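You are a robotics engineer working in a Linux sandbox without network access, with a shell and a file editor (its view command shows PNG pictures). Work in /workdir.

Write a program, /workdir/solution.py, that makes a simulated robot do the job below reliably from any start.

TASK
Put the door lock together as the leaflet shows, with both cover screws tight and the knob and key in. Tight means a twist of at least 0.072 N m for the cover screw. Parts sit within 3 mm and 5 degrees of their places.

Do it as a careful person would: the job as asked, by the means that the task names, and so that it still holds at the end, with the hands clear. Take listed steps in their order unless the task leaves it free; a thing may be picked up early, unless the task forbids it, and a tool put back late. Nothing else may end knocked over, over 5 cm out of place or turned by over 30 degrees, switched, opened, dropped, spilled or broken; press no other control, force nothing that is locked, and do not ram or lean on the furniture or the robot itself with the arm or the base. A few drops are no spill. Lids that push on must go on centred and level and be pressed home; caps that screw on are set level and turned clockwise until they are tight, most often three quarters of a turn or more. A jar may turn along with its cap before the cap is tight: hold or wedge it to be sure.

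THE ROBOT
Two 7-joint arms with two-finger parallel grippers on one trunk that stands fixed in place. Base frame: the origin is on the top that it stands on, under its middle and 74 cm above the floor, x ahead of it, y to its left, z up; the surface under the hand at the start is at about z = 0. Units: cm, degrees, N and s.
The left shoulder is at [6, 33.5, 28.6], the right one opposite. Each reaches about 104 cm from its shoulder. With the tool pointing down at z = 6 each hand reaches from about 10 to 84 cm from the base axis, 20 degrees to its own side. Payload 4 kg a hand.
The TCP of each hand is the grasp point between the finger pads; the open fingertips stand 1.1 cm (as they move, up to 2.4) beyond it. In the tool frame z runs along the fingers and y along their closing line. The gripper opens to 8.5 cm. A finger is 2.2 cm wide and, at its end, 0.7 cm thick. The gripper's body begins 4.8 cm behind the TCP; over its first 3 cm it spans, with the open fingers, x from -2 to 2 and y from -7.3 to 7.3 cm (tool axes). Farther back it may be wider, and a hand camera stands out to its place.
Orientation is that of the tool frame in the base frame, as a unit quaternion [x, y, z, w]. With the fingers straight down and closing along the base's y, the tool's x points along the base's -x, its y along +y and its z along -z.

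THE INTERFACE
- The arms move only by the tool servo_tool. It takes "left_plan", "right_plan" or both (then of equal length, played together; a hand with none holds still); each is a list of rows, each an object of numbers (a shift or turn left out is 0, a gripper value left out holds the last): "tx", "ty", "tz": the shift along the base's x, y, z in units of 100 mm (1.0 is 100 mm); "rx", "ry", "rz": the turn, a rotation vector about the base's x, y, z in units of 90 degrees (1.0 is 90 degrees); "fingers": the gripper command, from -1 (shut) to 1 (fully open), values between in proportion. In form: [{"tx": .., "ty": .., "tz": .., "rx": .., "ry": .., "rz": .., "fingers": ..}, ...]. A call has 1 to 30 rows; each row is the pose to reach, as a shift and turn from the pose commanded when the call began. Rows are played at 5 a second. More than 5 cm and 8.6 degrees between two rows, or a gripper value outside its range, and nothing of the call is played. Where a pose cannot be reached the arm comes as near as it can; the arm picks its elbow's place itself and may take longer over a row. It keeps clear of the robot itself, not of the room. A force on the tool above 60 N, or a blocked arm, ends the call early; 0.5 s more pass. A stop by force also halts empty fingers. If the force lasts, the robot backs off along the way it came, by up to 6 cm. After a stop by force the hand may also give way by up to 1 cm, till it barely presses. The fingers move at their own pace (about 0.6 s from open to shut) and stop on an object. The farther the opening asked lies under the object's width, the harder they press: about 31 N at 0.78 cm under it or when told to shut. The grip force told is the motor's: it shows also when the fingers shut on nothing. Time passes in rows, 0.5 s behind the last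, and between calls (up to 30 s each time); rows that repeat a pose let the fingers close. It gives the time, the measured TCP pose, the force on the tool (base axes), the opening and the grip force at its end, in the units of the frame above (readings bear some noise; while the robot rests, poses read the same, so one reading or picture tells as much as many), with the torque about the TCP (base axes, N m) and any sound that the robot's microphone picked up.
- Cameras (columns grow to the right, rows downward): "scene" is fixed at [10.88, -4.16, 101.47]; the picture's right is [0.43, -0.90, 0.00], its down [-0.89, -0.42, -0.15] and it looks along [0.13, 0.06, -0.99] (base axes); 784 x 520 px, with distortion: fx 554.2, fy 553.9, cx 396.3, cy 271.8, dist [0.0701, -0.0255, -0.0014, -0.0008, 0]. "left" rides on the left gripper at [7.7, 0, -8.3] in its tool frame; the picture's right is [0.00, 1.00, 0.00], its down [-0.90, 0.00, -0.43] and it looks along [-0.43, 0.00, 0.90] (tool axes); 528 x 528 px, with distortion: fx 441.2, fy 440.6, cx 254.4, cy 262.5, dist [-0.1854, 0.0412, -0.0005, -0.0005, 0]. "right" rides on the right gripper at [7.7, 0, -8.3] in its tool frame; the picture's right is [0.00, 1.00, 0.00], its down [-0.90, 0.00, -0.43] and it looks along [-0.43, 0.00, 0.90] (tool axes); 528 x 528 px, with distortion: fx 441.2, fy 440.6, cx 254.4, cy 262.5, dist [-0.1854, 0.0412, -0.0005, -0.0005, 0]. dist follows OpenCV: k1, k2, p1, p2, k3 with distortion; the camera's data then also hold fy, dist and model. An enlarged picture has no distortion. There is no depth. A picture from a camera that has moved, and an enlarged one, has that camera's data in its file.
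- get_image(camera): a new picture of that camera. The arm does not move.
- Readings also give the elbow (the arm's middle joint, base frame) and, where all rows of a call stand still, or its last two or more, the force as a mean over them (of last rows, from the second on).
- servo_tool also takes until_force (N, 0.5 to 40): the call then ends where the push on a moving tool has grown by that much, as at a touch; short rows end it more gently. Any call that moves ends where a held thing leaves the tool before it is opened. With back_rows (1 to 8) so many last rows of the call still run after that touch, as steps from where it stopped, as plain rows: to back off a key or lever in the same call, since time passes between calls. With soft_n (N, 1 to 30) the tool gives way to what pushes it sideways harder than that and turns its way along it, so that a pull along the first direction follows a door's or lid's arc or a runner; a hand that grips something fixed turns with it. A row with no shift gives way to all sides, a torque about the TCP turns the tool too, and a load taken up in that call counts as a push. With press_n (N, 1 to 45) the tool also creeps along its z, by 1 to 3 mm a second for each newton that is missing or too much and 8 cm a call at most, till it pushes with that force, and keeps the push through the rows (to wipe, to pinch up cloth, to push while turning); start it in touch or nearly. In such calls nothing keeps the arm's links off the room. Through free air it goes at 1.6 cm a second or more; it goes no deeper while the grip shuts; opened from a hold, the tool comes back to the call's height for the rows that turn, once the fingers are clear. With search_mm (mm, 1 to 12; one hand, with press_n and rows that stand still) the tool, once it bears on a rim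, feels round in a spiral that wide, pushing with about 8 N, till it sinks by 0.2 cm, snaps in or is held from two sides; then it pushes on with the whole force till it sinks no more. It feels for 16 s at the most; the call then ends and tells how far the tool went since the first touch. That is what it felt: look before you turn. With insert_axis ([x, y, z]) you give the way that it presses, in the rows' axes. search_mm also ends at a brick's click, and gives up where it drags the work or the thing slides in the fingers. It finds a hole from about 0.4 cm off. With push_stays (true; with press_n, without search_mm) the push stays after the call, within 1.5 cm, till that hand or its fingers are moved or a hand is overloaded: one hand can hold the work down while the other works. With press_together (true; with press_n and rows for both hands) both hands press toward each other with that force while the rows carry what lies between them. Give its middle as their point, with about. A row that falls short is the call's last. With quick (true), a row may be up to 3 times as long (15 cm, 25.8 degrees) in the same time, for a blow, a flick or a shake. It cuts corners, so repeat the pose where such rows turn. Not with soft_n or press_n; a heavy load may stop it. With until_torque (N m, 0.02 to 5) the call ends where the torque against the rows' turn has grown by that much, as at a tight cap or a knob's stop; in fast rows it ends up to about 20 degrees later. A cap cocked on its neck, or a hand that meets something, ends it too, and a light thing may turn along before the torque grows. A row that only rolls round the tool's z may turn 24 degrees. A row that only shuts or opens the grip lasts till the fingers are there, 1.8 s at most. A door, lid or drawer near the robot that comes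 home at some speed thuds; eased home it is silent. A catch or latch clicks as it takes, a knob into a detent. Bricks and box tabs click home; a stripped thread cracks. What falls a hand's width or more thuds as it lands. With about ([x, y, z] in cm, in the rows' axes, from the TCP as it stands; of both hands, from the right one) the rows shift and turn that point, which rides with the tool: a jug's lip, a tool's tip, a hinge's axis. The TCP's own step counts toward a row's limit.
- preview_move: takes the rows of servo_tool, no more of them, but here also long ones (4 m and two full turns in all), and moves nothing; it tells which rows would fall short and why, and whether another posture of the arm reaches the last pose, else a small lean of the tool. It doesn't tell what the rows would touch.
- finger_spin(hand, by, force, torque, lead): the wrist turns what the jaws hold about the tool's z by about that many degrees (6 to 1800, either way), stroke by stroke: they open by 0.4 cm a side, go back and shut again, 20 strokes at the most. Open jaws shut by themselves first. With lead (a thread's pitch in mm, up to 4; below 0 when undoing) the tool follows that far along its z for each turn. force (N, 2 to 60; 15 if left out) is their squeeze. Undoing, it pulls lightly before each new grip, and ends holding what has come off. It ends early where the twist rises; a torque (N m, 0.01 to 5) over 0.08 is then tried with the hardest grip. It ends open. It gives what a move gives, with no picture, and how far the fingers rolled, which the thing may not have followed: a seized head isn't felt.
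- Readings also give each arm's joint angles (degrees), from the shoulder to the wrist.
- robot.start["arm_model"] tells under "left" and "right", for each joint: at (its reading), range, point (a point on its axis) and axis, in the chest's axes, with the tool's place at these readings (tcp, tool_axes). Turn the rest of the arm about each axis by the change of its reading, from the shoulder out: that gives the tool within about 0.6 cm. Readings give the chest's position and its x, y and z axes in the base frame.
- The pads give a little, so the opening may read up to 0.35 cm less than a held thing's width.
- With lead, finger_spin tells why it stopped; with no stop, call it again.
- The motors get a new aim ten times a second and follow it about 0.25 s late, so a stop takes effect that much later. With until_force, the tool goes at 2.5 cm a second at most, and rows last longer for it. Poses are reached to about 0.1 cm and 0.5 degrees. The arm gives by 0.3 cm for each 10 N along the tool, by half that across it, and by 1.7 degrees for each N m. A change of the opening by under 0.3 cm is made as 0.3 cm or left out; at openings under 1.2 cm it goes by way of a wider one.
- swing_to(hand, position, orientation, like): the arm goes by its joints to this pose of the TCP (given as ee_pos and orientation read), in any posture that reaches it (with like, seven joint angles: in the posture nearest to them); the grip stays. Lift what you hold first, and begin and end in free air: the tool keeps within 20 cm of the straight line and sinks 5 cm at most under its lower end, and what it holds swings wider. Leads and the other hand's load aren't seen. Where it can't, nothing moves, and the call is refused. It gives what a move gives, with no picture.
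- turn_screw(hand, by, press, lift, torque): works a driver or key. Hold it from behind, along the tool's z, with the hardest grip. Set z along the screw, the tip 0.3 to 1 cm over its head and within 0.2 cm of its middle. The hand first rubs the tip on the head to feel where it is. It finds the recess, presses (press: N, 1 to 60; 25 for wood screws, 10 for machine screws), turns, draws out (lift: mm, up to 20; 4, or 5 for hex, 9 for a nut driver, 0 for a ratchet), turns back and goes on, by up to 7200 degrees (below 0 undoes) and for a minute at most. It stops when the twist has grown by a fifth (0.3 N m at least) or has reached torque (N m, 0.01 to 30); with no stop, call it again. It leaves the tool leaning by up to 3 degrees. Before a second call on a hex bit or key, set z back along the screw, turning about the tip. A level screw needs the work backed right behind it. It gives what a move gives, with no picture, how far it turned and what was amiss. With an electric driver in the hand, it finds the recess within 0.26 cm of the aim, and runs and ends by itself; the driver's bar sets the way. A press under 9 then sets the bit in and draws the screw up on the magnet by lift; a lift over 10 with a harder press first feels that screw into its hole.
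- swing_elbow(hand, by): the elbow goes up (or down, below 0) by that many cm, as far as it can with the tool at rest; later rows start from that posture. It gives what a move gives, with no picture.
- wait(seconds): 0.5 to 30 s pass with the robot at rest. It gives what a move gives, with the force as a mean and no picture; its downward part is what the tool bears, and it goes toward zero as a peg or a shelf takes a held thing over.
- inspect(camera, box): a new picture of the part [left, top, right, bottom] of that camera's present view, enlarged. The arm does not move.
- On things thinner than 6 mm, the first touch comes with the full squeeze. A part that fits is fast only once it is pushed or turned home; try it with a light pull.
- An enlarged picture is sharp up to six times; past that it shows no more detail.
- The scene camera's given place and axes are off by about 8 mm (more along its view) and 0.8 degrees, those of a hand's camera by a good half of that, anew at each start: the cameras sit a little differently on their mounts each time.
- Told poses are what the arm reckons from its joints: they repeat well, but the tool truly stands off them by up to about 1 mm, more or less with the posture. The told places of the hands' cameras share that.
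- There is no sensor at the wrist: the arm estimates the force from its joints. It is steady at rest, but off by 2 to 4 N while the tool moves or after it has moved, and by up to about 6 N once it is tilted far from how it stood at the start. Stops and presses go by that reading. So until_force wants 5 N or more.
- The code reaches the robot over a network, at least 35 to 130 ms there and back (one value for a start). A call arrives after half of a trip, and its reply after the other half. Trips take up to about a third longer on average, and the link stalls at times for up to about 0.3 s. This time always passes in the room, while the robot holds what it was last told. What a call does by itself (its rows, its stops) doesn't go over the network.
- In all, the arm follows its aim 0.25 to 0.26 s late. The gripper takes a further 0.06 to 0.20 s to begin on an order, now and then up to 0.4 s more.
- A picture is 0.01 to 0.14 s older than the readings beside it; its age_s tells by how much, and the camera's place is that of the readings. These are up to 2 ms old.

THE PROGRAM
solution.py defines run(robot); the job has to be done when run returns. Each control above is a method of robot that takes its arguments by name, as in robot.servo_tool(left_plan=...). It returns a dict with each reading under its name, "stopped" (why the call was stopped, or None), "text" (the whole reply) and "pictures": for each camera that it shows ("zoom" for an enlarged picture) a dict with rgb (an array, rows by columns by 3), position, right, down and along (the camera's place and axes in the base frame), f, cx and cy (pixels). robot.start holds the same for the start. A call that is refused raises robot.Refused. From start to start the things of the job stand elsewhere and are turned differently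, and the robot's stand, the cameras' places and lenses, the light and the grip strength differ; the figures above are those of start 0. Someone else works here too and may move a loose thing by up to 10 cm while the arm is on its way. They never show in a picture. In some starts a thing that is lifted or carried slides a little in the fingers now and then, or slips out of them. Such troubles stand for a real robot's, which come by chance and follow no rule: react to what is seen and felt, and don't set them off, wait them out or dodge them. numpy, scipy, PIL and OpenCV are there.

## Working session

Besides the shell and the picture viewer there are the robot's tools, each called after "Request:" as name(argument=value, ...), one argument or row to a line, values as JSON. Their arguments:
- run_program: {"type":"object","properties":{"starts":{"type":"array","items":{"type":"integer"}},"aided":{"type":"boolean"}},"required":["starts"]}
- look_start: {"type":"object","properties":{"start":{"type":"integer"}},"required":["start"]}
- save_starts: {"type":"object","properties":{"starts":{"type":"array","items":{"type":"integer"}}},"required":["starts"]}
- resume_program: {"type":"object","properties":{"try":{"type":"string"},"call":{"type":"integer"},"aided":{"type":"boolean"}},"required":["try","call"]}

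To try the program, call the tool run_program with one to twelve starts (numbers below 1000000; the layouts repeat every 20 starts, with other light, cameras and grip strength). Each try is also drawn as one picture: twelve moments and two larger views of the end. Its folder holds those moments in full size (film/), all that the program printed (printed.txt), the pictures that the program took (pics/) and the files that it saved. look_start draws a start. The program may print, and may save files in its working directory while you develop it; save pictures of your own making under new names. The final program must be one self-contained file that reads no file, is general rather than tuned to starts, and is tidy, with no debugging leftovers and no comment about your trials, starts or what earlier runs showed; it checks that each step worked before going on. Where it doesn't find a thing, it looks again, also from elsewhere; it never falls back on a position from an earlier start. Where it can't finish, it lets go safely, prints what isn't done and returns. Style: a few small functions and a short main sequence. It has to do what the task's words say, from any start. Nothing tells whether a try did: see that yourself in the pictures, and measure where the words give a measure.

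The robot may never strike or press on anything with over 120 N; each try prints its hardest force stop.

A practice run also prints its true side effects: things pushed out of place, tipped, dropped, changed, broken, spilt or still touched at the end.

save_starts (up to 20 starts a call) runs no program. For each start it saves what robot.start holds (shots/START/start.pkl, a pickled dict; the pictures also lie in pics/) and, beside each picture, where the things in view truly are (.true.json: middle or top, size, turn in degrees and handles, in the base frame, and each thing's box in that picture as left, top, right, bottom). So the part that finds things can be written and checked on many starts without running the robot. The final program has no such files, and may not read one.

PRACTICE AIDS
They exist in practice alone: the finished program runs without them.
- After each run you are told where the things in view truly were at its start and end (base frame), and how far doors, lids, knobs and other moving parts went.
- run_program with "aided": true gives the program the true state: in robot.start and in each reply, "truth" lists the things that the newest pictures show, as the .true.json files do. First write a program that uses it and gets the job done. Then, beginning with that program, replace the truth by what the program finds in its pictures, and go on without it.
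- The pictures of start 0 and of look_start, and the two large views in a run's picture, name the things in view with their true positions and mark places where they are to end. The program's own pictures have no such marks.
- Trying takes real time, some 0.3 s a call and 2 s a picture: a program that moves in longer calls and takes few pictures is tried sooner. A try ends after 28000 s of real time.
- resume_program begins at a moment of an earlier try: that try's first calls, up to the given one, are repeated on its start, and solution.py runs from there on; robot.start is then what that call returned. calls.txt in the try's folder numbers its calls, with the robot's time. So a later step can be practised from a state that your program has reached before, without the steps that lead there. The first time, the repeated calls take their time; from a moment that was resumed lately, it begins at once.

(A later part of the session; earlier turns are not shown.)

```bash
cd /workdir && cat dev/d_arm.py dev/e_parts.py dev/f_bench.py
```

```text
# ---------------------------------------------------------------- the arms

DOWN = pose(pitch=180)
FULL_OPENING, HIGH = 8.5, 32.0
UPPER_ARM, FOREARM, WRIST = 42.1, 31.4, 31.0
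EASY_ANGLES = np.array([0, 35, 0, 80, 0, 60, 0])
EASY_SPANS = np.array([150, 50, 150, 61, 115, 52, 155])


def fingertip(opening):
    """How far the fingertips stand beyond the TCP."""
    return np.sqrt(32.5 - (opening / 2 - 0.6) ** 2) - 3.28


@functools.cache
def gripper_shape(opening, with_wrist=True):
    shape, tip = Shape(0.5), fingertip(opening)
    for side in (-1, 1):
        inner = side * opening / 2
        shape.slab(rectangle(-1.1, 1.1, inner, inner + side * 0.7), tip - 3.75, tip)
        shape.slab(rectangle(-1.1, 1.1, inner + side * 0.7, inner + side * 1.3), tip - 3.75, tip - 0.6)
        shape.solid(np.r_[level(rectangle(-1.4, 1.4, inner, inner + side * 1.6), tip - 3.6),
                          level(rectangle(-2, 2, inner, inner + side * 3.1), tip - 5.5),
                          level(rectangle(-2, 2, side * 2, side * 7.3), -7.8)])
    shape.spacing = 1.5
    shape.slab(rectangle(-2, 2, -4.3, 4.3), -9, -4.8)
    if with_wrist:
        shape.slab(rectangle(-5.7, 10, -2, 2), -12, -7.5)
        shape.slab(rectangle(0, 7.5, -4.5, 4.5), -16, -13)
        shape.slab(circle(0, 0, 4.4, 10), -WRIST, -7.8)
        shape.solid(np.r_[level(circle(0, 0, 5, 10), 8 - WRIST), level(circle(0, 0, 10, 10), -WRIST),
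                          level(circle(0, 0, 6, 10), -8 - WRIST)])
    return shape


def yaw_and_lean(tool):
    """An orientation as a turn about the vertical from DOWN and a lean (rotation vector) on top of that."""
    _, _, z, w = Rotation.from_matrix((tool @ DOWN)[:3, :3]).as_quat()
    yaw = np.degrees(2 * np.arctan2(z, w))
    return yaw, as_six(pose(yaw=-yaw) @ tool @ DOWN)[3:]


class Dropped(Exception):
    """The thing in a hand has left it."""


class Hand:
    """One arm with its gripper and camera."""

    def __init__(self, robot, side):
        self.robot, self.side, self.reading = robot, side, robot.start
        arm = robot.start["arm_model"][side]
        self.shoulder = np.add(robot.start["chest position"], arm["point"][1])
        self.sign = 1 if side == "left" else -1
        self.lens = View(robot.start["pictures"][side])
        self.told_mount = inv(self.pose) @ self.lens.told
        self.mount, self.case_pose, self.load, self.hold = np.eye(4), None, None, None

    def read(self, name):
        return np.array(self.reading[f"{self.side}_{name}"], float)

    @property
    def pose(self):
        out = shift(*self.read("ee_pos"))
        out[:3, :3] = Rotation.from_quat(self.read("orientation")).as_matrix()
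        return out

    @property
    def opening(self):
        return float(self.read("grip_width"))

    @property
    def eye(self):
        """The camera's pose in the tool frame."""
        return self.told_mount @ self.mount

    def posture(self, tool):
        """The joint angles for a pose of the tool, with the elbow straight up."""
        span = carry(tool, (0, 0, -WRIST)) - self.shoulder
        reach, sign = norm(span), self.sign
        bend = np.arccos(np.clip((reach ** 2 - UPPER_ARM ** 2 - FOREARM ** 2) / (2 * UPPER_ARM * FOREARM), -1, 1))
        lean = np.arccos(span[2] / reach) - np.arctan2(FOREARM * np.sin(bend), UPPER_ARM + FOREARM * np.cos(bend))
        lean, bend = np.degrees([lean, bend])
        wrist = pose(yaw=heading(span), pitch=lean + bend).T @ tool
        return np.array([-sign * heading(span), lean, 0, bend, sign * heading(wrist[:, 2]), tilt_of(wrist),
                         -sign * heading(wrist[2])])

    def strains(self, poses):
        """How far each joint goes from its easy angle at these poses; past 1 it is close to its limit."""
        return (np.abs([self.posture(tool) - EASY_ANGLES for tool in poses]) / EASY_SPANS).max(axis=0)

    def way(self, start, end, step=3.0):
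        """Poses a row apart from start to end, in an arc around the shoulder, turning the way that the wrist can."""
        ends = []
        for tool in (start, end):
            out, (yaw, lean) = tool[:3, 3] - self.shoulder, yaw_and_lean(tool)
            ends.append(np.r_[norm(out[:2]), heading(out), out[2], yaw, lean])
        change = ends[1] - ends[0]
        change[3] = wrap(change[3])
        turns = [change[3]] if abs(change[3]) < 10 else [change[3], change[3] - 360 * np.sign(change[3])]
        ways = []
        for change[3] in turns:
            length = norm([change[0], np.radians(change[1]) * max(ends[0][0], ends[1][0]), change[2]])
            count = int(max(length / step, norm(change[3:]) / min(2.5 * step, 7.5))) + 1
            ways.append([shift(*self.shoulder) @ pose(yaw=bearing) @ pose((radius, 0, z), yaw - bearing)
                         @ motion([0, 0, 0, *lean]) @ DOWN
                         for radius, bearing, z, yaw, *lean in np.linspace(ends[0], ends[0] + change, count + 1)[1:]])
        return min(ways, key=lambda poses: np.maximum(self.strains(poses), 0.8).sum() + 0.001 * len(poses))

    def rows(self, poses, base, opening=None):
        rows = []
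        for tool in poses:
            values = np.r_[(tool - base)[:3, 3] / 10, as_six(tool @ inv(base))[3:] / 90]
            rows.append(dict(zip(("tx", "ty", "tz", "rx", "ry", "rz"), values.tolist())))
            if opening is not None:
                rows[-1]["fingers"] = float(np.clip(2 * opening / FULL_OPENING - 1, -1, 1))
        return {f"{self.side}_plan": rows}

    def play(self, poses, opening=None, **options):
        """Runs through the poses and tells whether nothing stopped the arm."""
        base = self.pose
        for first in range(0, len(poses), 22):
            batch = poses[first:first + 22]
            self.reading = self.robot.servo_tool(**self.rows(batch, base, opening), **options)
            if self.load and not self.hold.fits(self.opening):
                raise Dropped(f"the {self.load.name} has slipped out of the hand")
            if self.reading["stopped"]:
                return False
            base = batch[-1]
        return True

    def can_follow(self, poses):
        """Whether the arm can keep to these poses, or nearly."""
        text = self.robot.preview_move(**self.rows(poses[::-(len(poses) // 25 + 1)][::-1], self.pose))["text"]
        return all(float(cm) < 1.5 for cm in re.findall(r"short by ([\d.]+) cm", text))

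    def move(self, target, step=3.0, opening=None, **options):
        return self.play(self.way(self.pose, target, step), opening, **options)

    def swing_above(self, target):
        """Goes by the joints, if they can, to an easy pose high above the target, with the elbow upright."""
        if self.pose[2, 3] < HIGH - 1:
            self.move(raised(self.pose, HIGH - self.pose[2, 3]))
        inward = (self.shoulder - target[:3, 3]) * (1, 1, 0)
        above = min((shift(*share * inward) @ raised(target, max(0, HIGH - target[2, 3])) for share in (0, 0.1, 0.2, 0.3)),
                    key=lambda tool: max(self.strains([tool]).max(), 0.95))
        with contextlib.suppress(self.robot.Refused):
            self.reading = self.robot.swing_to(hand=self.side, position=above[:3, 3].tolist(),
                                               orientation=Rotation.from_matrix(above[:3, :3]).as_quat().tolist(),
                                               like=self.posture(above).tolist())

    def is_at(self, target):
        off = as_six(inv(target) @ self.pose)
        return norm(off[:3]) < 0.5 and norm(off[3:]) < 3

    def creep(self, targets, force=6.0):
        """Goes slowly through the targets and tells whether it got there without meeting anything."""
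        legs = itertools.pairwise([self.pose, *targets])
        return self.play([tool for start, end in legs for tool in self.way(start, end, 0.25)], until_force=force)

    def feel_in(self):
        """Feels around for the way in under the load, and presses the load down till it sinks no more."""
        self.play([self.pose] * 3, press_n=8, search_mm=2, insert_axis=[0.0, 0.0, -1.0])

    def set_opening(self, opening):
        self.play([self.pose], opening)

    def run_driver(self):
        """Runs the driver in the hand on the screw under its tip and tells whether it ended with the screw tight."""
        self.reading = self.robot.turn_screw(hand=self.side, by=3600, press=10, lift=4, torque=0.12)
        return "twist has grown" in (self.reading["stopped"] or "")

    def aiming_at(self, point, distance, yaw, pitch=0.0):
        """The tool's pose that has the point in the middle of the camera's view."""
        turned = pose(yaw=yaw, pitch=pitch) @ DOWN
        return shift(*(point - carry(turned @ self.eye, (0, 0, distance)))) @ turned

    def picture(self, points=None, margin=0.0):
        """A picture from the hand's camera, enlarged around the points (base frame) if there are any."""
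        if points is None:
            return self.robot.get_image(camera=self.side)["pictures"][self.side]
        in_camera = carry(inv(self.pose @ self.eye), points)
        pixels = np.clip(self.lens.project(in_camera), 0, self.lens.size)
        low, high = pixels.min(axis=0), pixels.max(axis=0)
        rim = margin * self.lens.focal[0] / max(in_camera[:, 2].mean(), 5)
        half = np.clip((high - low).max() / 2 + rim, 44, self.lens.size.min() / 2)
        middle = np.clip((low + high) / 2, half, self.lens.size - half)
        box = np.r_[middle - half, middle + half].round().astype(int).tolist()
        return self.robot.inspect(camera=self.side, box=box)["pictures"]["zoom"]


# ---------------------------------------------------------------- the things on the table

class Thing:
    """Something on the table. Its pose, where known, is kept relative to its holder: the board, the case or a hand."""

    def __init__(self, name, shape):
        self.name, self.shape = name, shape
        self.holder, self.frame = None, None
        self.fringe = -0.08

    @property
    def pose(self):
        return self.frame if self.holder is None or self.frame is None else self.holder.pose @ self.frame

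    @pose.setter
    def pose(self, frame):
        self.frame = frame if self.holder is None or frame is None else inv(self.holder.pose) @ frame

    def hand_to(self, holder):
        frame, self.holder = self.pose, holder
        self.pose = frame

    @property
    def middle(self):
        return carry(self.pose, self.shape.middle)

    @property
    def skin(self):
        return carry(self.pose, self.shape.skin)


def on_its_side(frame):
    return tilt_of(frame) > 50


@dataclasses.dataclass
class Hold:
    """A way to grip a part. The pads go to the pinch point, where it is width wide, with their tips depth below it;
    inset moves that point across the pads. The yaws count from the part's x axis, and the hand tilts with the part;
    or they count from another axis, which has to lie level, and the hand stays plumb. roll is how far the part lies
    turned over about its x axis. For a low hold the fingertips feel for the ground. A rough hold serves only to move
    the part to a better place."""
    pinch: tuple
    width: float
    depth: float
    yaws: tuple = (90, 270)
    leans: tuple = (0, 10, -10, 20, -20, 30, -30)
    axis: int = 0
    roll: float = 0.0
    least_tilt: float = 0.0
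    inset: float = 0.0
    low: bool = False
    rough: int = 0

    def suits(self, frame):
        lies_right = (not on_its_side(frame @ pose(roll=-self.roll)), abs(frame[2, 1]) < 0.2, on_its_side(frame))
        return lies_right[self.axis] and tilt_of(frame) >= self.least_tilt

    def fits(self, opening):
        less, more = (1.9, 1.0) if self.rough else (0.6, 0.3)
        return max(0.12, self.width - less) < opening < self.width + more

    def headings(self, frame):
        return heading(frame[:, self.axis]) + np.array(self.yaws)

    def tool(self, frame, yaw, lean):
        """The tool's pose on the part lying at frame, at the possible yaw nearest to the given one."""
        yaw = min(self.headings(frame), key=lambda other: abs(wrap(other - yaw)))
        base = (pose(carry(frame, self.pinch), yaw) if self.axis
                else frame @ pose(self.pinch, roll=-self.roll) @ pose(yaw=yaw - heading(frame[:, 0])))
        sin, cos = np.sin(np.radians(abs(lean))), np.cos(np.radians(lean))
        from_corner = min(1.1, self.depth / (sin + cos if self.low and lean else max(2.5 * sin, 0.01))) + self.inset
        from_tip = (self.depth - from_corner * sin) / cos
        return (base @ pose(pitch=lean) @ DOWN
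                @ shift(np.copysign(1, lean) * (1.1 - from_corner), 0, from_tip - fingertip(self.width)))


class Part(Thing):
    """A thing to be handled. It looks the same after a turn by period. seat is its place in the case and home its
    holder on the board; rests are the ways it may lie on the board, the usual one first. It is let go
    drop above its seat, comes there through the offsets in way_in, and may be off by play (level, in height)."""

    def __init__(self, name, shape, seat, holds, period=360, home=None, rests=(np.eye(4),), drop=0.0, way_in=(),
                 play=(0.25, 0.3)):
        super().__init__(name, shape)
        self.seat, self.holds, self.period, self.home, self.rests = seat, holds, period, home, list(rests)
        self.drop, self.way_in, self.play = drop, way_in, play
        self.tiny, self.flat = shape.radius < 1.3, np.ptp(shape.skin[:, 2]) < shape.radius
        self.hides_lock = self.flat and shape.radius > 8
        self.fringe = self.fringe if self.flat else 0.35
        self.missed = []

    def goals(self):
        """The poses (case frame) in which it may be let go over its seat."""
        return [self.seat @ pose((0, 0, self.drop), turn) for turn in range(0, 360, self.period)]

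    def holds_up_to(self, roughest):
        return [hold for hold in self.holds if hold.rough <= roughest]

    def nearest_rest(self, frame):
        return min(self.rests, key=lambda rest: tipped(rest, frame))

    def turn_between(self, frame, other):
        """About the angle between two poses of it, but for a turn that does not show."""
        return np.degrees(norm((frame - other)[:3, 0 if self.period == 360 else 2:3].T).max())

    def turns(self, frame, cell, span=360):
        """Level turns, close enough together for a search in cells of this size."""
        span = min(span, 360 if on_its_side(frame) else self.period)
        radius = norm(((self.shape.skin - self.shape.middle) @ frame[:3, :3].T)[:, :2]).max()
        return np.linspace(-span / 2, span / 2, 1 + 2 * int(np.ceil(np.radians(span) * radius / (4 * cell))))


def lock_parts():
    """The parts in the leaflet's order, and the driver."""
    all_round, along = range(0, 360, 20), (0, 180)
    on_side = functools.partial(Hold, yaws=along, axis=2)
    lengthwise = functools.partial(on_side, (0, 0, 1.1), 2.2, 0.33, leans=(0, 12, -12, 24, -24, 33, -33), low=True)
    by_the_ends = [Hold((0, 1.65, 0.15), 5.1, depth, leans=[0], axis=1, least_tilt=tilt, inset=off, rough=True)
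                   for depth, tilt in ((0.45, 0), (0.05, 15), (-0.1, 15), (-0.25, 45)) for off in (0, -0.6, 0.6)]
    parts = [Part("dead bolt", bolt_shape(), shift(*PIVOT, FLOOR),
                  [Hold((0, 8.95, 1.24), 2.58, 0.44),
                   *(Hold((0, y, 0.15), 1.98, 0.14, leans=[0], low=True, rough=True) for y in (4.9, 0.8)),
                   *(Hold((0, y, 0.84), 2.58, depth, along, axis=1, least_tilt=60, rough=True)
                     for y, depth in ((6.8, 0.6), (8.95, 0))),
                   Hold((0, 8.95, 0.44), 2.58, 0.44, roll=180, rough=True),
                   Hold((0, 7.4, 1.9), 2.58, 0.6, roll=-90, rough=True)],
                  rests=[np.eye(4), pose((0, 0, 1.68), pitch=180), pose((0, 0, 1.29), pitch=90),
                         pose((0, 0, 1.29), pitch=-90), pose((0, 0, 9.2), roll=-90)])]
    parts += [Part(f"lever {n}", lever_shape(), shift(*PIVOT, FLOOR + 0.17 + 0.3 * n),
                   [Hold((0, 2.3, 0.15), 2.2, 0.42), Hold((0, 2.3, 0.15), 2.2, 0.14, leans=[0], low=True),
                    Hold((0, 1.65, 0.15), 5.1, 0.14, along, leans=[0], low=True, rough=True), *by_the_ends,
                    *(Hold((0, y, 0.15), 2.2, 0.14, leans=[0], low=True, rough=2) for y in (0.8, 4))],
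                   home=shift(x, 31.05, 0.8), drop=0.4) for n, x in enumerate((4.4, -1.8, -8), 1)]
    parts += [Part("follower", follower_shape(), shift(*HUB, 0.05),
                   [Hold((0, 0, 1.7), 1.8, 0.5, all_round), on_side((0, 0, 1.65), 1.8, 0.6, rough=True)],
                   rests=[np.eye(4), *(pose((0, 0, 0.93), pitch=90) @ pose(yaw=roll) for roll in (-26, 90, 206))]),
              Part("latch", latch_shape(), shift(HUB[0], -1.96, FLOOR),
                   [Hold((0, 3.65, 0.62), 0.68, 0.35), Hold((0, 0.8, 0.7), 3.72, 0.35, rough=True),
                    Hold((0, 8.8, 1.2), 1.7, 0.6, rough=True)],
                   way_in=[(0.15, -0.8, 1.5), (0.05, -0.1, 1.5), (0, 0, 1.4)]),
              Part("cover", cover_shape(), shift(z=RIM),
                   [Hold((*HUB, 0.85), 2.58, 0.45, (heading(HUB) + 90, heading(HUB) + 270))],
                   home=shift(-6, -19.5, 1.2))]
    parts += [Part(f"screw {n}", screw_shape(), shift(*hole, 1.2),
                   [on_side((0, 0, 2.06), 0.9, 0.44, low=True),
                    on_side((0, 0, 1.96), 1.2, 0.43, yaws=(25, 155, 205, 335), low=True, rough=True),
                    lengthwise(yaws=(70, 90, 110, 250, 270, 290), rough=True),
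                    lengthwise(yaws=(40, 55, 125, 140, 220, 235, 305, 320), rough=2),
                    on_side((0, 0, 0.5), 0.5, 0.25, yaws=(0, 25, 155, 180, 205, 335), leans=(0, 20, -20, 33, -33),
                            low=True, rough=3),
                    *(lengthwise(yaws=all_round, leans=leans, inset=inset, rough=3 + round(inset * 2))
                      for leans, inset in (([0], 0.7), ([10, -10], 1.3), ([22, -22], 0.7), ([20, -20], 1.15)))],
                   period=20, rests=[pose((0, 0, 0.21), pitch=82.7)], drop=0.85, play=(0.5, 0.9))
              for n, hole in enumerate(SCREW_HOLES, 1)]
    parts += [Part("knob", knob_shape(), shift(*HUB, 0.45),
                   [Hold((0, 0, 6), 4.8, 1.4, all_round, leans=(-10, -20, -30, 0)),
                    on_side((0, 0, 6), 4.8, 1.3)], period=90,
                   home=shift(13.5, -4.5, 0.3), rests=[np.eye(4), pose((0, 0, 0.38), pitch=71)]),
              Part("key", key_shape(), shift(*KEYHOLE, 0.05),
                   [Hold((0, 0, 6.05), 0.42, 1.0, along), on_side((0, 0, 6.05), 2.52, 0.2, low=True)],
                   home=shift(13.7, 4, 0.2), rests=[pose((0, 0, 0.6), roll=side * 94) for side in (1, -1)]),
              Part("driver", driver_shape(), DRIVER_HOME,
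                   [Hold((0, 0, 20.2), 4.2, 1.7, [180], leans=[0]), on_side((0, 0, 18), 4.2, 1.2)], home=DRIVER_HOME,
                   rests=[np.eye(4), *(pose((0, 0, 2.1), pitch=90) @ pose(yaw=roll) for roll in (0, 90, 270))])]
    return {part.name: part for part in parts}


# ---------------------------------------------------------------- the workbench

FAR_ENOUGH = 2.0


class Unfinished(Exception):
    """A step of the job could not be done."""


class Bench:
    """The two hands and what is known of the things on the table."""

    def __init__(self, robot):
        self.hands = [Hand(robot, "left"), Hand(robot, "right")]
        self.parts = lock_parts()
        self.case, self.board = Thing("case", case_shape()), Thing("board", board_shape())
        self.leaflet, stand = Thing("leaflet", leaflet_shape()), Thing("stand", stand_shape())
        stand.pose = np.eye(4)
        self.things = [self.case, self.board, self.leaflet, stand, *self.parts.values()]
        self.landmark = self.case

    def lay_out(self, case_pose):
        """Notes where the case lies, and with it the board and the holders on it."""
        self.case.pose = self.board.pose = case_pose
        self.leaflet.holder, self.leaflet.frame = self.board, np.eye(4)
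        for part in self.parts.values():
            part.holder, part.frame = self.board, part.home

    def places_of(self, part):
        """The poses of the part in its seat and in its holder, if it has one."""
        return [thing.pose @ place for thing, place in ((self.case, part.seat), (self.board, part.home))
                if place is not None]

    def known(self):
        return [thing for thing in self.things if thing.frame is not None]

    def clearance(self, shape, frame, ignore=()):
        """How near a shape at this pose comes to the things."""
        gap, middle = FAR_ENOUGH, carry(frame, shape.middle)
        for thing in self.known():
            if thing not in ignore and norm(thing.middle - middle) < thing.shape.radius + shape.radius + gap:
                between = inv(thing.pose) @ frame
                gap = min(thing.shape.distance(carry(between, shape.skin), gap),
                          shape.distance(carry(inv(between), thing.shape.skin), gap))
        return gap

    def settle(self, part, frame, below=None, way=(0, 0, 1), size=0.7):
        """How far the part has to go from this pose along the way for its core, of this size, to lie on top of the
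        things below it."""
        middle, low, high = carry(frame, part.shape.middle), -4.0, 4.0
        core = middle + (carry(frame, part.shape.skin) - middle) * (size, size, 1)
        below = below or [self.case, self.board, *(other for other in self.parts.values() if other.flat)]
        screens = [(thing.shape, thing.pose, -0.01) for thing in below if thing.frame is not None]
        while high - low > 0.03:
            height = (low + high) / 2
            free = in_sight(core + height * np.array(way), middle + (0, 0, 500), screens, part.shape)
            low, high = (low, height) if len(free) == len(core) else (height, high)
        return high

    def rested(self, part, frame):
        """The nearest pose in which the part rests: on the board, the table or other things, or in its places."""
        def nearby(place):
            turned = pose(yaw=yaw_and_lean(frame @ inv(place) @ DOWN)[0]) @ place
            off = carry(frame, part.shape.middle) - carry(turned, part.shape.middle)
            return shift(*off[:2], self.case.pose[2, 3]) @ turned

        poses = [nearby(inv(self.case.pose) @ place) for place in self.places_of(part)
                 if norm((place - frame)[:2, 3]) < 1.5]
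        for lying in map(nearby, part.rests):
            poses += [raised(lying, height) for height in (0, -BOARD_TOP, self.settle(part, lying, size=0.3))]
        return min(poses, key=lambda other: norm(carry(other - frame, part.shape.skin)).max())

    def route(self, hand, end):
        """The poses up, across and down to the end, no higher than what stands in the way asks for."""
        start, load = hand.pose, hand.load
        movers = [(gripper_shape(round(hand.opening, 1)), np.eye(4))] + ([(load.shape, load.frame)] if load else [])
        for height in np.arange(min(start[2, 3], end[2, 3]), 50, 1.0):
            up, over = (raised(tool, max(0, height - tool[2, 3])) for tool in (start, end))
            across = [up] + hand.way(up, over)
            if all(self.clearance(shape, tool @ frame, [load]) > 1.2 for tool in across for shape, frame in movers):
                break
        return hand.way(start, up) + across + [over] + hand.way(over, end)

    def travel(self, hand, target, opening=None):
        """Takes a hand to the target and tells whether it got there. Where the arm cannot follow the direct way, or
        has far to go with an empty hand, it goes by its joints, high up."""
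        if max(hand.strains([target])) > 1.4:
            return False
        far = not hand.load and np.abs(hand.read("joint angles") - hand.posture(target)).max() > 40
        if far or not hand.can_follow(route := self.route(hand, target)):
            hand.swing_above(target)
            if not hand.can_follow(route := self.route(hand, target)):
                return False
        return hand.play(route, opening)

    def bring(self, hand, target):
        """Takes a hand with its load to the target."""
        if not (self.travel(hand, target) or self.travel(hand, target)):
            raise Unfinished(f"the arm cannot bring the {hand.load.name} to its place")

    def park(self, hand):
        """Takes a hand to its own side of the table."""
        rest = pose((26, 64 * hand.sign, HIGH), 170 * hand.sign) @ DOWN
        if not hand.is_at(rest):
            self.travel(hand, rest)

    def work_with(self, hand):
        """Parks the other hand. Each arm reckons the places on the table a little differently."""
        self.park(self.hands[hand is self.hands[0]])
        if hand.case_pose is not None:
            self.case.pose = hand.case_pose

    def screens(self, hand):
        """What may stand in the way of the hand's camera."""
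        fingers = gripper_shape(round(hand.opening, 1), with_wrist=False)
        return [(thing.shape, thing.pose, thing.fringe) for thing in self.known()] + [(fingers, hand.pose, 0.03)]

    def look(self, hand, points=None, margin=0.5):
        """A view from the hand, enlarged around the points if there are any."""
        return View(hand.picture(points, margin), hand.mount, self.screens(hand))
```

```bash
cd /workdir && cat dev/g_finding.py dev/h_handling.py
```

```text
# ---------------------------------------------------------------- finding things

LOOKOUTS = [(33, 8), (33, 33), (33, -8), (44, -20), (33, -33), (44, 20), (24, 20), (24, -20), (44, 44), (44, -44)]
SEARCH_RANGE = 24
CALIBRATION_VIEWS = [(-100, 30, 24), (-80, -15, 22), (0, 5, 26), (80, -15, 22), (100, 30, 21)]
LEVEL = (0.3, 0.3, 0.3, 1, 1, 2)
LOOSE = (0.3, 0.3, 0.5, 5, 5, 4)
AT_REST = (0.3, 0.3, 0.08, 0.1, 0.1, 4)
LYING = (0.3, 0.3, 0.005, 0.1, 0.1, 4)
DRIFT = (0.2, 0.2, 0.1, 0.05, 0.05, 0.4)
ON_PIN = (0.04, 0.04, 0.15, 0.1, 0.1, 1.5)
STANDING = (0.08, 0.08, 0.4, 2, 2, 0.1)
GLIMPSED, SEEN, CLEARLY_SEEN = 0.53, 0.62, 0.72


def go_above(bench, x, y):
    """Takes the nearer hand's camera high above this place and returns the hand."""
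    hand = bench.hands[int(y < 0)]
    bench.work_with(hand)
    bench.travel(hand, hand.aiming_at(np.array([x, y, 0]), HIGH + 11, 90 * hand.sign, 25.5))
    return hand


def find_case(bench):
    shape = bench.case.shape
    for x, y in LOOKOUTS:
        view = bench.look(go_above(bench, x, y))
        for _, guess in search(shape, view, pose((x, y, BOARD_TOP)), 22, range(0, 360, 3), 0.25, 2):
            found, share = locate(shape, view, [raised(guess, z) for z in (-0.8, 0, 0.8)], 1, [-1.5, 0, 1.5], LEVEL)
            if share > 0.6:
                return bench.lay_out(pose(found[:3, 3], heading(found[:, 0])))
    raise Unfinished("the lock case was not found")


def calibrate(bench, hand):
    """Finds how the camera sits on the hand, and where the case lies, from several views of the case."""
    bench.work_with(hand)
    case, corners, sights = bench.case, level(rectangle(-5, 5, -7, 7), 1.5), []
    for turn, pitch, distance in CALIBRATION_VIEWS:
        yaw = heading(case.middle - hand.shoulder) + 180 + hand.sign * turn
        hand.play(bench.route(hand, hand.aiming_at(case.middle, distance, yaw, pitch)))
        view = View(hand.picture(), hand.mount)
        found, share = locate(case.shape, view, [raised(case.pose, z) for z in np.linspace(-1.6, 1.6, 9)], 2.5,
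                              [-1, 0, 1], LEVEL)
        if share > 0.6:
            sights.append((view.told, carry(inv(view.camera) @ found, corners)))
    if len(sights) < 4:
        raise Unfinished("the case was not seen well enough")

    def misfit(values):
        lying = carry(case.pose @ pose(values[6:9], values[9]), corners)
        return np.ravel([carry(told @ motion(values[:6]), seen) - lying for told, seen in sights])

    values = least_squares(misfit, np.zeros(10)).x
    hand.mount = motion(values[:6])
    case.pose = bench.board.pose = hand.case_pose = case.pose @ pose(values[6:9], values[9])


def register(bench, hand):
    """Measures anew where the lock lies for this hand in its present posture."""
    if norm((hand.pose - bench.case.pose)[:2, 3]) > 13:
        return
    landmark, view = bench.landmark, bench.look(hand)
    found, share = best_fit([refine(landmark.shape, view, landmark.pose, DRIFT, 0.12),
                             locate(landmark.shape, view, [landmark.pose], 0.5, [0], DRIFT)])
    if share > 0.55:
        bench.case.pose = hand.case_pose = found @ inv(landmark.pose) @ bench.case.pose


def fit_lying_screw(shape, view, guess):
    """The pose of a screw that lies about there, and how well its outline, colour and thread bear it out."""
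    (_, near), = search(shape, view, guess, 0.4, range(-6, 7, 3), 0.03)
    found, share = refine(shape, view, near, LYING, 0.08)
    (colour, _), = search(shape, view, found, 0.08, [0], 0.08, 1, colour_scores)
    return found, (share + colour) / 2 + 0.45 * share * thread_score(view, found) - 0.07


def recognise(bench, part, view, guess, slack, span):
    """Poses of the part within slack and a span of turns from the guess: each with how well the picture bears it
    out, and with a handicap if it is not a pose at rest."""
    def at_rest(frame):
        resting, ray = bench.rested(part, frame), view.camera[:3, 3] - carry(frame, part.shape.middle)
        along_ray = shift(*carry(resting - frame, part.shape.middle)[2] * ray[:2] / ray[2])
        return *refine(part.shape, view, along_ray @ resting, AT_REST), 0

    if part.tiny and not on_its_side(guess):
        return [(*refine(part.shape, view, raised(guess, z), STANDING, 0.15), 0) for z in (0, 0.2, 0.4, 0.6)]
    turns = part.turns(guess, 0.08, span)
    if part.tiny:
        return [(*fit_lying_screw(part.shape, view, near), 0) for scoring in (colour_scores, edge_scores)
                for _, near in search(part.shape, view, guess, slack, turns, 0.08, 2, scoring)]
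    (_, near), = search(part.shape, view, guess, slack, turns, 0.08)
    resting, leaning = at_rest(near), refine(part.shape, view, near, LOOSE)
    if not part.flat:
        return [resting, (*leaning, 0.25)]
    if max(resting[1], leaning[1]) < CLEARLY_SEEN:
        leaning = rock(part.shape, view, leaning, LOOSE)
    return [resting, at_rest(leaning[0]), (*leaning, 0.1), (*refine(part.shape, view, guess, LOOSE), 0.12)]


def examine(bench, hand, part, guess, slack, enough=SEEN, height_doubt=0.19):
    """Takes a close look for the part within slack of the guess: its pose, or None, and how clearly it was seen."""
    view = bench.look(hand, carry(guess, part.shape.skin), slack)
    fits = recognise(bench, part, view, guess, slack, 16)
    share, others = max(share - handicap for _, share, handicap in fits), []
    if share < CLEARLY_SEEN or part.name == "follower":
        others += recognise(bench, part, view, guess, slack + 0.5, 360)
    if share > 0.4 and is_wrong_side_up(part, view, best_fit(fits)[0]):
        for roll in (90, 180, 270):
            rolled = guess @ pose(part.shape.middle, pitch=roll) @ shift(*-part.shape.middle)
            others += recognise(bench, part, view, rolled, slack + 0.5, 30)
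    fits += [(found, share, handicap + 0.05) for found, share, handicap in others]
    for found, share, _ in sorted(fits, key=lambda fit: fit[2] - fit[1]):
        found = on_its_pin(bench, part, view, found)
        if (share > enough and has_room(bench, part, found) and not is_a_twin(bench, part, found, height_doubt)
                and not is_edge_on(part, view, found) and not is_wrong_side_up(part, view, found)):
            return found, share
    return None, 0.0


def on_its_pin(bench, part, view, frame):
    """The levers lie alike, one on another. Of one that is seen on their pin, the pose at the height that fits best."""
    seat = bench.case.pose @ part.seat
    if not part.name.startswith("lever") or norm(carry(frame - seat, part.shape.skin)).max() > 0.6:
        return frame
    starts = [raised(seat, height) for height in (-0.3, 0, 0.3)]
    return best_fit(refine(part.shape, view, start, ON_PIN, 0.12, start) for start in starts)[0]


def is_a_twin(bench, part, frame, height_doubt):
    """Whether what was seen at this pose is a known part that looks the same: it is not clearly above that part."""
    offs = [thing.middle - carry(frame, part.shape.middle) for thing in bench.known() if thing is not part]
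    return any(norm(off[:2]) < 0.5 and off[2] > -height_doubt for off in offs)


def is_wrong_side_up(part, view, frame):
    """The bolt looks much the same from both sides but for its pin. Whether that speaks against this pose."""
    pin, over = pin_shape(), tilt_of(frame) > 130
    upright = frame @ part.rests[1] if over and part.name == "dead bolt" else frame
    if part.name != "dead bolt" or len(view.edges(pin, upright)[0]) < 20:
        return False
    _, share = refine(pin, view, upright, (0.1, 0.1, 0.02, 1, 1, 0.1), 0.15)
    return share > 0.3 if over else share < 0.15


def is_edge_on(part, view, frame):
    """Whether a flat part that leans like this would show too little of its face to be told from any straight edge."""
    eye = carry(inv(frame), view.camera[:3, 3]) - part.shape.middle
    return part.flat and abs(eye[2]) < 0.45 * norm(eye) and tipped(part.nearest_rest(frame), frame) > 6


def has_room(bench, part, frame):
    """Whether the part could lie there: in its seat or holder, or else without being inside something."""
    if any(norm((place - frame)[:3, 3]) < 1 for place in bench.places_of(part)):
        return True
    doubtful = [part, bench.leaflet, bench.board, *(other for other in bench.parts.values() if other.tiny)]
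    return (bench.clearance(part.shape, frame, doubtful) > (-0.2 if part.tiny else -0.4)
            and bench.settle(part, frame, [bench.board]) < 0.7)


def matches(bench, part, view, rest, reach):
    """The scores and poses of the best matches for a part that lies like this, within reach below the camera."""
    cell, found = min(0.2, 0.1 + 0.02 * part.shape.radius), []
    tall = np.ptp(carry(rest, part.shape.skin)[:, 2]) > 1.2 * part.shape.radius
    tiles = 3 if tall and reach > 12 else 1
    for tile in itertools.product((2 * np.arange(tiles) + 1 - tiles) * reach / tiles, repeat=2):
        offset = view.camera[:2, 3] + tile - carry(rest, part.shape.middle)[:2]
        found += search(part.shape, view, shift(*offset, bench.case.pose[2, 3]) @ rest, reach / tiles,
                        part.turns(rest, cell), cell, reach // 2 // tiles ** 2 + 1,
                        colour_scores if part.tiny else edge_scores)
    return [(score, frame) for score, frame in found if score > (0.55 if part.tiny else 0.15)]


def ways_to_lie(part, astray):
    """The poses to try for a part, each with how far from the camera. A part that has gone astray may lie on any
    side, on top of other things or, if it is flat, against them."""
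    rests = part.rests + [raised(rest, 2) for rest in part.rests] if astray else part.rests[:1]
    if part.name == "dead bolt":
        rests += [pose((0, 0, -1), roll=12), pose((0, 0, 1.2), roll=-15)]
    leaning = itertools.product((1, 3), range(-75, 76, 25), (-20, 0, 20)) if astray and part.flat else []
    return ([(rest, SEARCH_RANGE) for rest in rests]
            + [(pose((0, 0, z), 0, pitch, roll) @ shift(*-part.shape.middle), 10) for z, pitch, roll in leaning])


def candidates(bench, part, view, astray):
    """Likely poses of a part, the best first and one for each place."""
    eye, places = view.camera[:3, 3], []
    found = [fit for rest, reach in ways_to_lie(part, astray) for fit in matches(bench, part, view, rest, reach)]
    yield from (home for home in bench.places_of(part)[1:] if norm(home[:2, 3] - eye[:2]) < SEARCH_RANGE)
    for _, frame in sorted(found, key=lambda fit: -fit[0]):
        ray = eye - carry(frame, part.shape.middle)
        height = bench.settle(part, frame, None if astray else [bench.board], ray / ray[2])
        frame = shift(*height * ray / ray[2]) @ frame
        skin = carry(frame, part.shape.skin)
        if (abs(height) < 1.3 and not is_edge_on(part, view, frame) and (astray or has_room(bench, part, frame))
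                and all(norm(skin - other).max() > 0.3 for other in places)
                and len(in_sight(skin, eye, view.screens, part.shape)) > 0.4 * len(skin)):
            places.append(skin)
            yield frame


def sightings(bench, hand, part, picture, astray):
    """Examines the likely places of a part in the hand's picture: poses and how clearly it was seen, the best first."""
    seen, view = [], View(picture, hand.mount, bench.screens(hand))
    view.ignore_known_edges()
    for guess in itertools.islice(candidates(bench, part, view, astray), 8 if astray or part.tiny else 4):
        found, share = examine(bench, hand, part, guess, 0.8, height_doubt=1.0)
        if found is not None:
            seen.append((found, share))
            if share > (0.85 if astray and part.flat else CLEARLY_SEEN):
                break
    return sorted(seen, key=lambda sighting: -sighting[1])


def survey(bench):
    """Looks over the table from one place after another till all parts are found, or no place is left."""
    for x, y in LOOKOUTS:
        if all(part.frame is not None for part in bench.parts.values()):
            return
        hand, unseen = go_above(bench, x, y), []
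        picture = hand.picture()
        for part in sorted(bench.parts.values(), key=lambda part: part.tiny):
            if part.tiny and part.frame is not None and not has_room(bench, part, part.pose):
                part.frame = None
            if part.frame is None and not (part.tiny and any(other.tiny for other in unseen)):
                part.pose = next((found for found, _ in sightings(bench, hand, part, picture, astray=False)), None)
                unseen += [part] * (part.frame is None)


def look_closely(bench, hand, part, guess):
    """Looks for a part at this pose from near by, from up to three sides: its pose, or None."""
    middle = carry(guess, part.shape.middle)
    views = [hand.aiming_at(middle, distance, heading(middle - hand.shoulder) + 180 + hand.sign * turn, 10)
             for distance in (21, 28, 36) for turn in (-90, 90, 0)]
    free = [tool for tool in views
            if max(hand.strains([tool])) < 1 and bench.clearance(gripper_shape(FULL_OPENING), tool) > 1.5]
    for tool in free[:3]:
        bench.travel(hand, tool, FULL_OPENING)
        register(bench, hand)
        found, _ = examine(bench, hand, part, guess, 1.0)
        if found is not None:
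            return found
    return None


def look_for(bench, part, lookouts):
    """Finds a part that has gone astray, from one place after another. What is in doubt gets a close look, or two."""
    refuted = []
    for x, y in lookouts:
        hand = go_above(bench, x, y)
        for found, share in sightings(bench, hand, part, hand.picture(), astray=True)[:3]:
            middle = carry(found, part.shape.middle)
            if sum(norm(middle - other) < 1 for other in refuted) < 2:
                sure = share > CLEARLY_SEEN and not part.flat
                part.pose = found if sure else look_closely(bench, hand, part, found)
                if part.frame is not None:
                    return
                refuted.append(middle)
    raise Unfinished(f"the {part.name} was not found")


# ---------------------------------------------------------------- choosing a grip

SPARE_SPOTS = [(-6, 14), (2, 14), (-6, 23), (1, 23), (11, 23)]
LEANS_AFTER_RIGHTING = np.array([33, 27, 40])
EASY_ENOUGH = 3.2
ROOM_TO_GRIP, ROOM_TO_LET_GO = 1.6, 0.45
# From roomy to tight: the cost, how much wider than the part the fingers open, and the clearance that they need.
SQUEEZES = [(0, ROOM_TO_GRIP, 0.3), (0.3, 0.9, 0.2), (0.6, 0.9, 0.05), (1, 0.6, -0.05), (3, 0.45, -0.12)]


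@dataclasses.dataclass
class Move:
    """A way to take a part and bring it to a goal (case frame)."""
    cost: float
    hand: Hand
    hold: Hold
    yaw: float
    lean: float
    goal: np.ndarray = None
    opening: float = FULL_OPENING

    def tool(self, frame):
        return self.hold.tool(frame, self.yaw, self.lean)


def room_at(bench, part, hold, tool, opening):
    """How freely the gripper comes down to this pose."""
    gripper = gripper_shape(round(opening, 1))
    return min(bench.clearance(gripper, raised(tool, height), [part]) for height in (0.35 * hold.low, 1, 2.5, 5))


def effort(hand, tool):
    """A cost that grows steeply as the arm's joints near their limits at this pose."""
    strain = max(*hand.strains([tool, raised(tool, 8)]), 0.7)
    stretched = max(hand.strains([raised(tool, 22)])) > 1.3
    return strain + 10 * max(0, strain - 0.92) + 0.5 * stretched if strain < 1.04 else np.inf


def setbacks(part, hand, hold, tool):
    """A cost for a grip that is like the ones that have failed at this place."""
    offs = [(other is hand, way is hold, as_six(inv(missed) @ tool)) for other, way, missed in part.missed]
    return sum(0.4 * same_hold + 1.5 * (same_hand and norm(off[3:]) < 25)
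               for same_hand, same_hold, off in offs if norm(off[:3]) < 3)


def moves(bench, part, start, goals, holds):
    """The moves from start to one of the goals (cost, pose) that the arms can reach, with the tool's two poses."""
    for hold, hand in itertools.product([hold for hold in holds if goals and hold.suits(start)], bench.hands):
        turn = tipped(start, goals[0][1])
        leans = turn - LEANS_AFTER_RIGHTING if turn > 50 else hold.leans
        for yaw, lean in itertools.product(hold.headings(start), leans):
            taking = hold.tool(start, yaw, lean)
            least, roll = effort(hand, taking), hand.posture(taking)[6]
            fixed = (abs(lean - leans[0]) / 80 + norm(start[:3, 3] - hand.shoulder) / 300
                     + 0.3 * (hold.rough + hold.low) + setbacks(part, hand, hold, taking))
            for onward, goal in goals if least < np.inf else []:
                setting = bench.case.pose @ goal @ inv(start) @ taking
                cost = (max(least, effort(hand, setting)) + norm((setting @ hand.eye - bench.case.pose)[:2, 3]) / 50
                        + abs(roll - hand.posture(setting)[6]) / 1500)
                if cost < np.inf:
                    yield Move(fixed + cost + onward, hand, hold, yaw, lean, goal), taking, setting


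def sees_it(bench, move, part, start):
    """Whether the hand's camera has a free view of a small part while the fingers come down to it."""
    eye = (raised(move.tool(start), 2) @ move.hand.eye)[:3, 3]
    point = carry(raised(start, -0.1), [part.shape.middle])
    return not part.tiny or len(in_sight(point, eye, bench.screens(move.hand)[:-1], part.shape)) > 0


def plan(bench, part, start, goals, holds):
    """The easiest move of the part from start to one of the goals for which the gripper has room, or None."""
    options = sorted(moves(bench, part, start, goals, holds), key=lambda option: option[0].cost)
    for penalty, extra, margin in SQUEEZES:
        cramped = set()
        for move, taking, setting in options:
            width = move.hold.width
            if (id(taking) in cramped or room_at(bench, part, move.hold, taking, width + extra) < margin
                    or room_at(bench, part, move.hold, taking, width - 0.3) < -0.1
                    or not sees_it(bench, move, part, start)):
                cramped.add(id(taking))
            elif room_at(bench, part, move.hold, setting, width + ROOM_TO_LET_GO) > np.clip(margin, -0.05, 0.05):
                return dataclasses.replace(move, cost=move.cost + penalty, opening=width + extra)
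    return None


def free_places(bench, part, rest):
    """Places on the board (case frame) with room for the part to lie in this rest."""
    for (x, y), yaw in itertools.product(SPARE_SPOTS, range(0, 360, 45)):
        place = pose((x, y, 0), yaw) @ shift(*-carry(rest, part.shape.middle)[:2]) @ rest
        frame = bench.case.pose @ place
        if (bench.clearance(part.shape, frame, [part, bench.board]) > 1.5
                and bench.clearance(part.shape, raised(frame, 0.4), [part]) > 0.3):
            yield place


def stages(bench, part, rest, goals, roughest=0):
    """The best free places (cost, pose) from which the part, laid there in this rest, can go on to the goals."""
    places = [(move.cost, place) for place in (free_places(bench, part, rest) if goals else [])
              if (move := plan(bench, part, bench.case.pose @ place, goals, part.holds_up_to(roughest)))]
    return sorted(places, key=lambda stage: stage[0])[:24]


def anywhere(bench, part):
    """All free places (cost, pose) to let go of the part at, leaning as it does now."""
    return [(2, place) for place in free_places(bench, part, raised(part.pose, 0.3 - part.skin[:, 2].min()))]


def detours(bench, part, goals):
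    """Lists of places to lay the part down on, each a move farther from the goals, and at last any free places.
    A flat part that is turned over is righted by way of its last rest."""
    present = part.nearest_rest(part.pose)
    places = stages(bench, part, present, goals) or stages(bench, part, part.rests[0], goals)
    yield places
    for rest in [part.rests[-1], present] if part.flat and on_its_side(present) else [present]:
        places = stages(bench, part, rest, places[::1 if part.flat else 3], 1)
        yield places
    yield anywhere(bench, part)


def next_move(bench, part):
    """The part's next move: to its seat, or else to a place that allows a better grip. None if there is none."""
    goals = [(0, goal) for goal in part.goals()]
    direct = plan(bench, part, part.pose, goals, part.holds_up_to(0))
    if direct and direct.cost < EASY_ENOUGH:
        return direct
    detour = next(filter(None, (plan(bench, part, part.pose, places, part.holds_up_to(roughest))
                                for places in detours(bench, part, goals)
                                for roughest in (2 + len(part.missed), np.inf))), None)
    return min(filter(None, (direct, detour)), key=lambda move: move.cost, default=None)


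def next_drag(bench, part):
    """A move that drags a lever to where there is most room to grip it, with the fingertips pressed on it: on its
    lower side if they can be."""
    goals = []
    for far, turn in itertools.product((1.2, 1.8, 2.8, 4), range(0, 360, 45)):
        step = carry(pose(yaw=heading(part.pose[:, 1]) + turn), (far, 0, 0))
        *_, end = way = [shift(*share * step) @ part.pose for share in np.linspace(0, 1, 13)]
        if all(bench.clearance(part.shape, raised(frame, 0.15), [part]) > -0.1 for frame in way):
            room = max(min(room_at(bench, part, hold, hold.tool(end, yaw, 0), hold.width + extra) + allowance
                           for extra, allowance in ((0.6, 0), (-0.3, 0.15))) - 0.25 * (hold.depth < 0.1)
                       for hold in part.holds if hold.suits(end) for yaw in hold.headings(end))
            goals.append((far / 10 - 5 * min(room, 0.4), inv(bench.case.pose) @ end))
    slope = part.pose[2, 0]
    presses = [Hold((x * np.sign(-slope), y, 0.3), 0, -1.1 * abs(slope), leans=[0], axis=1, rough=4 * rank)
               for rank, x in enumerate((1.1, 0.3, -0.3)) for y in (-0.3, 1.2, 3)]
    return plan(bench, part, part.pose, goals, presses)
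```

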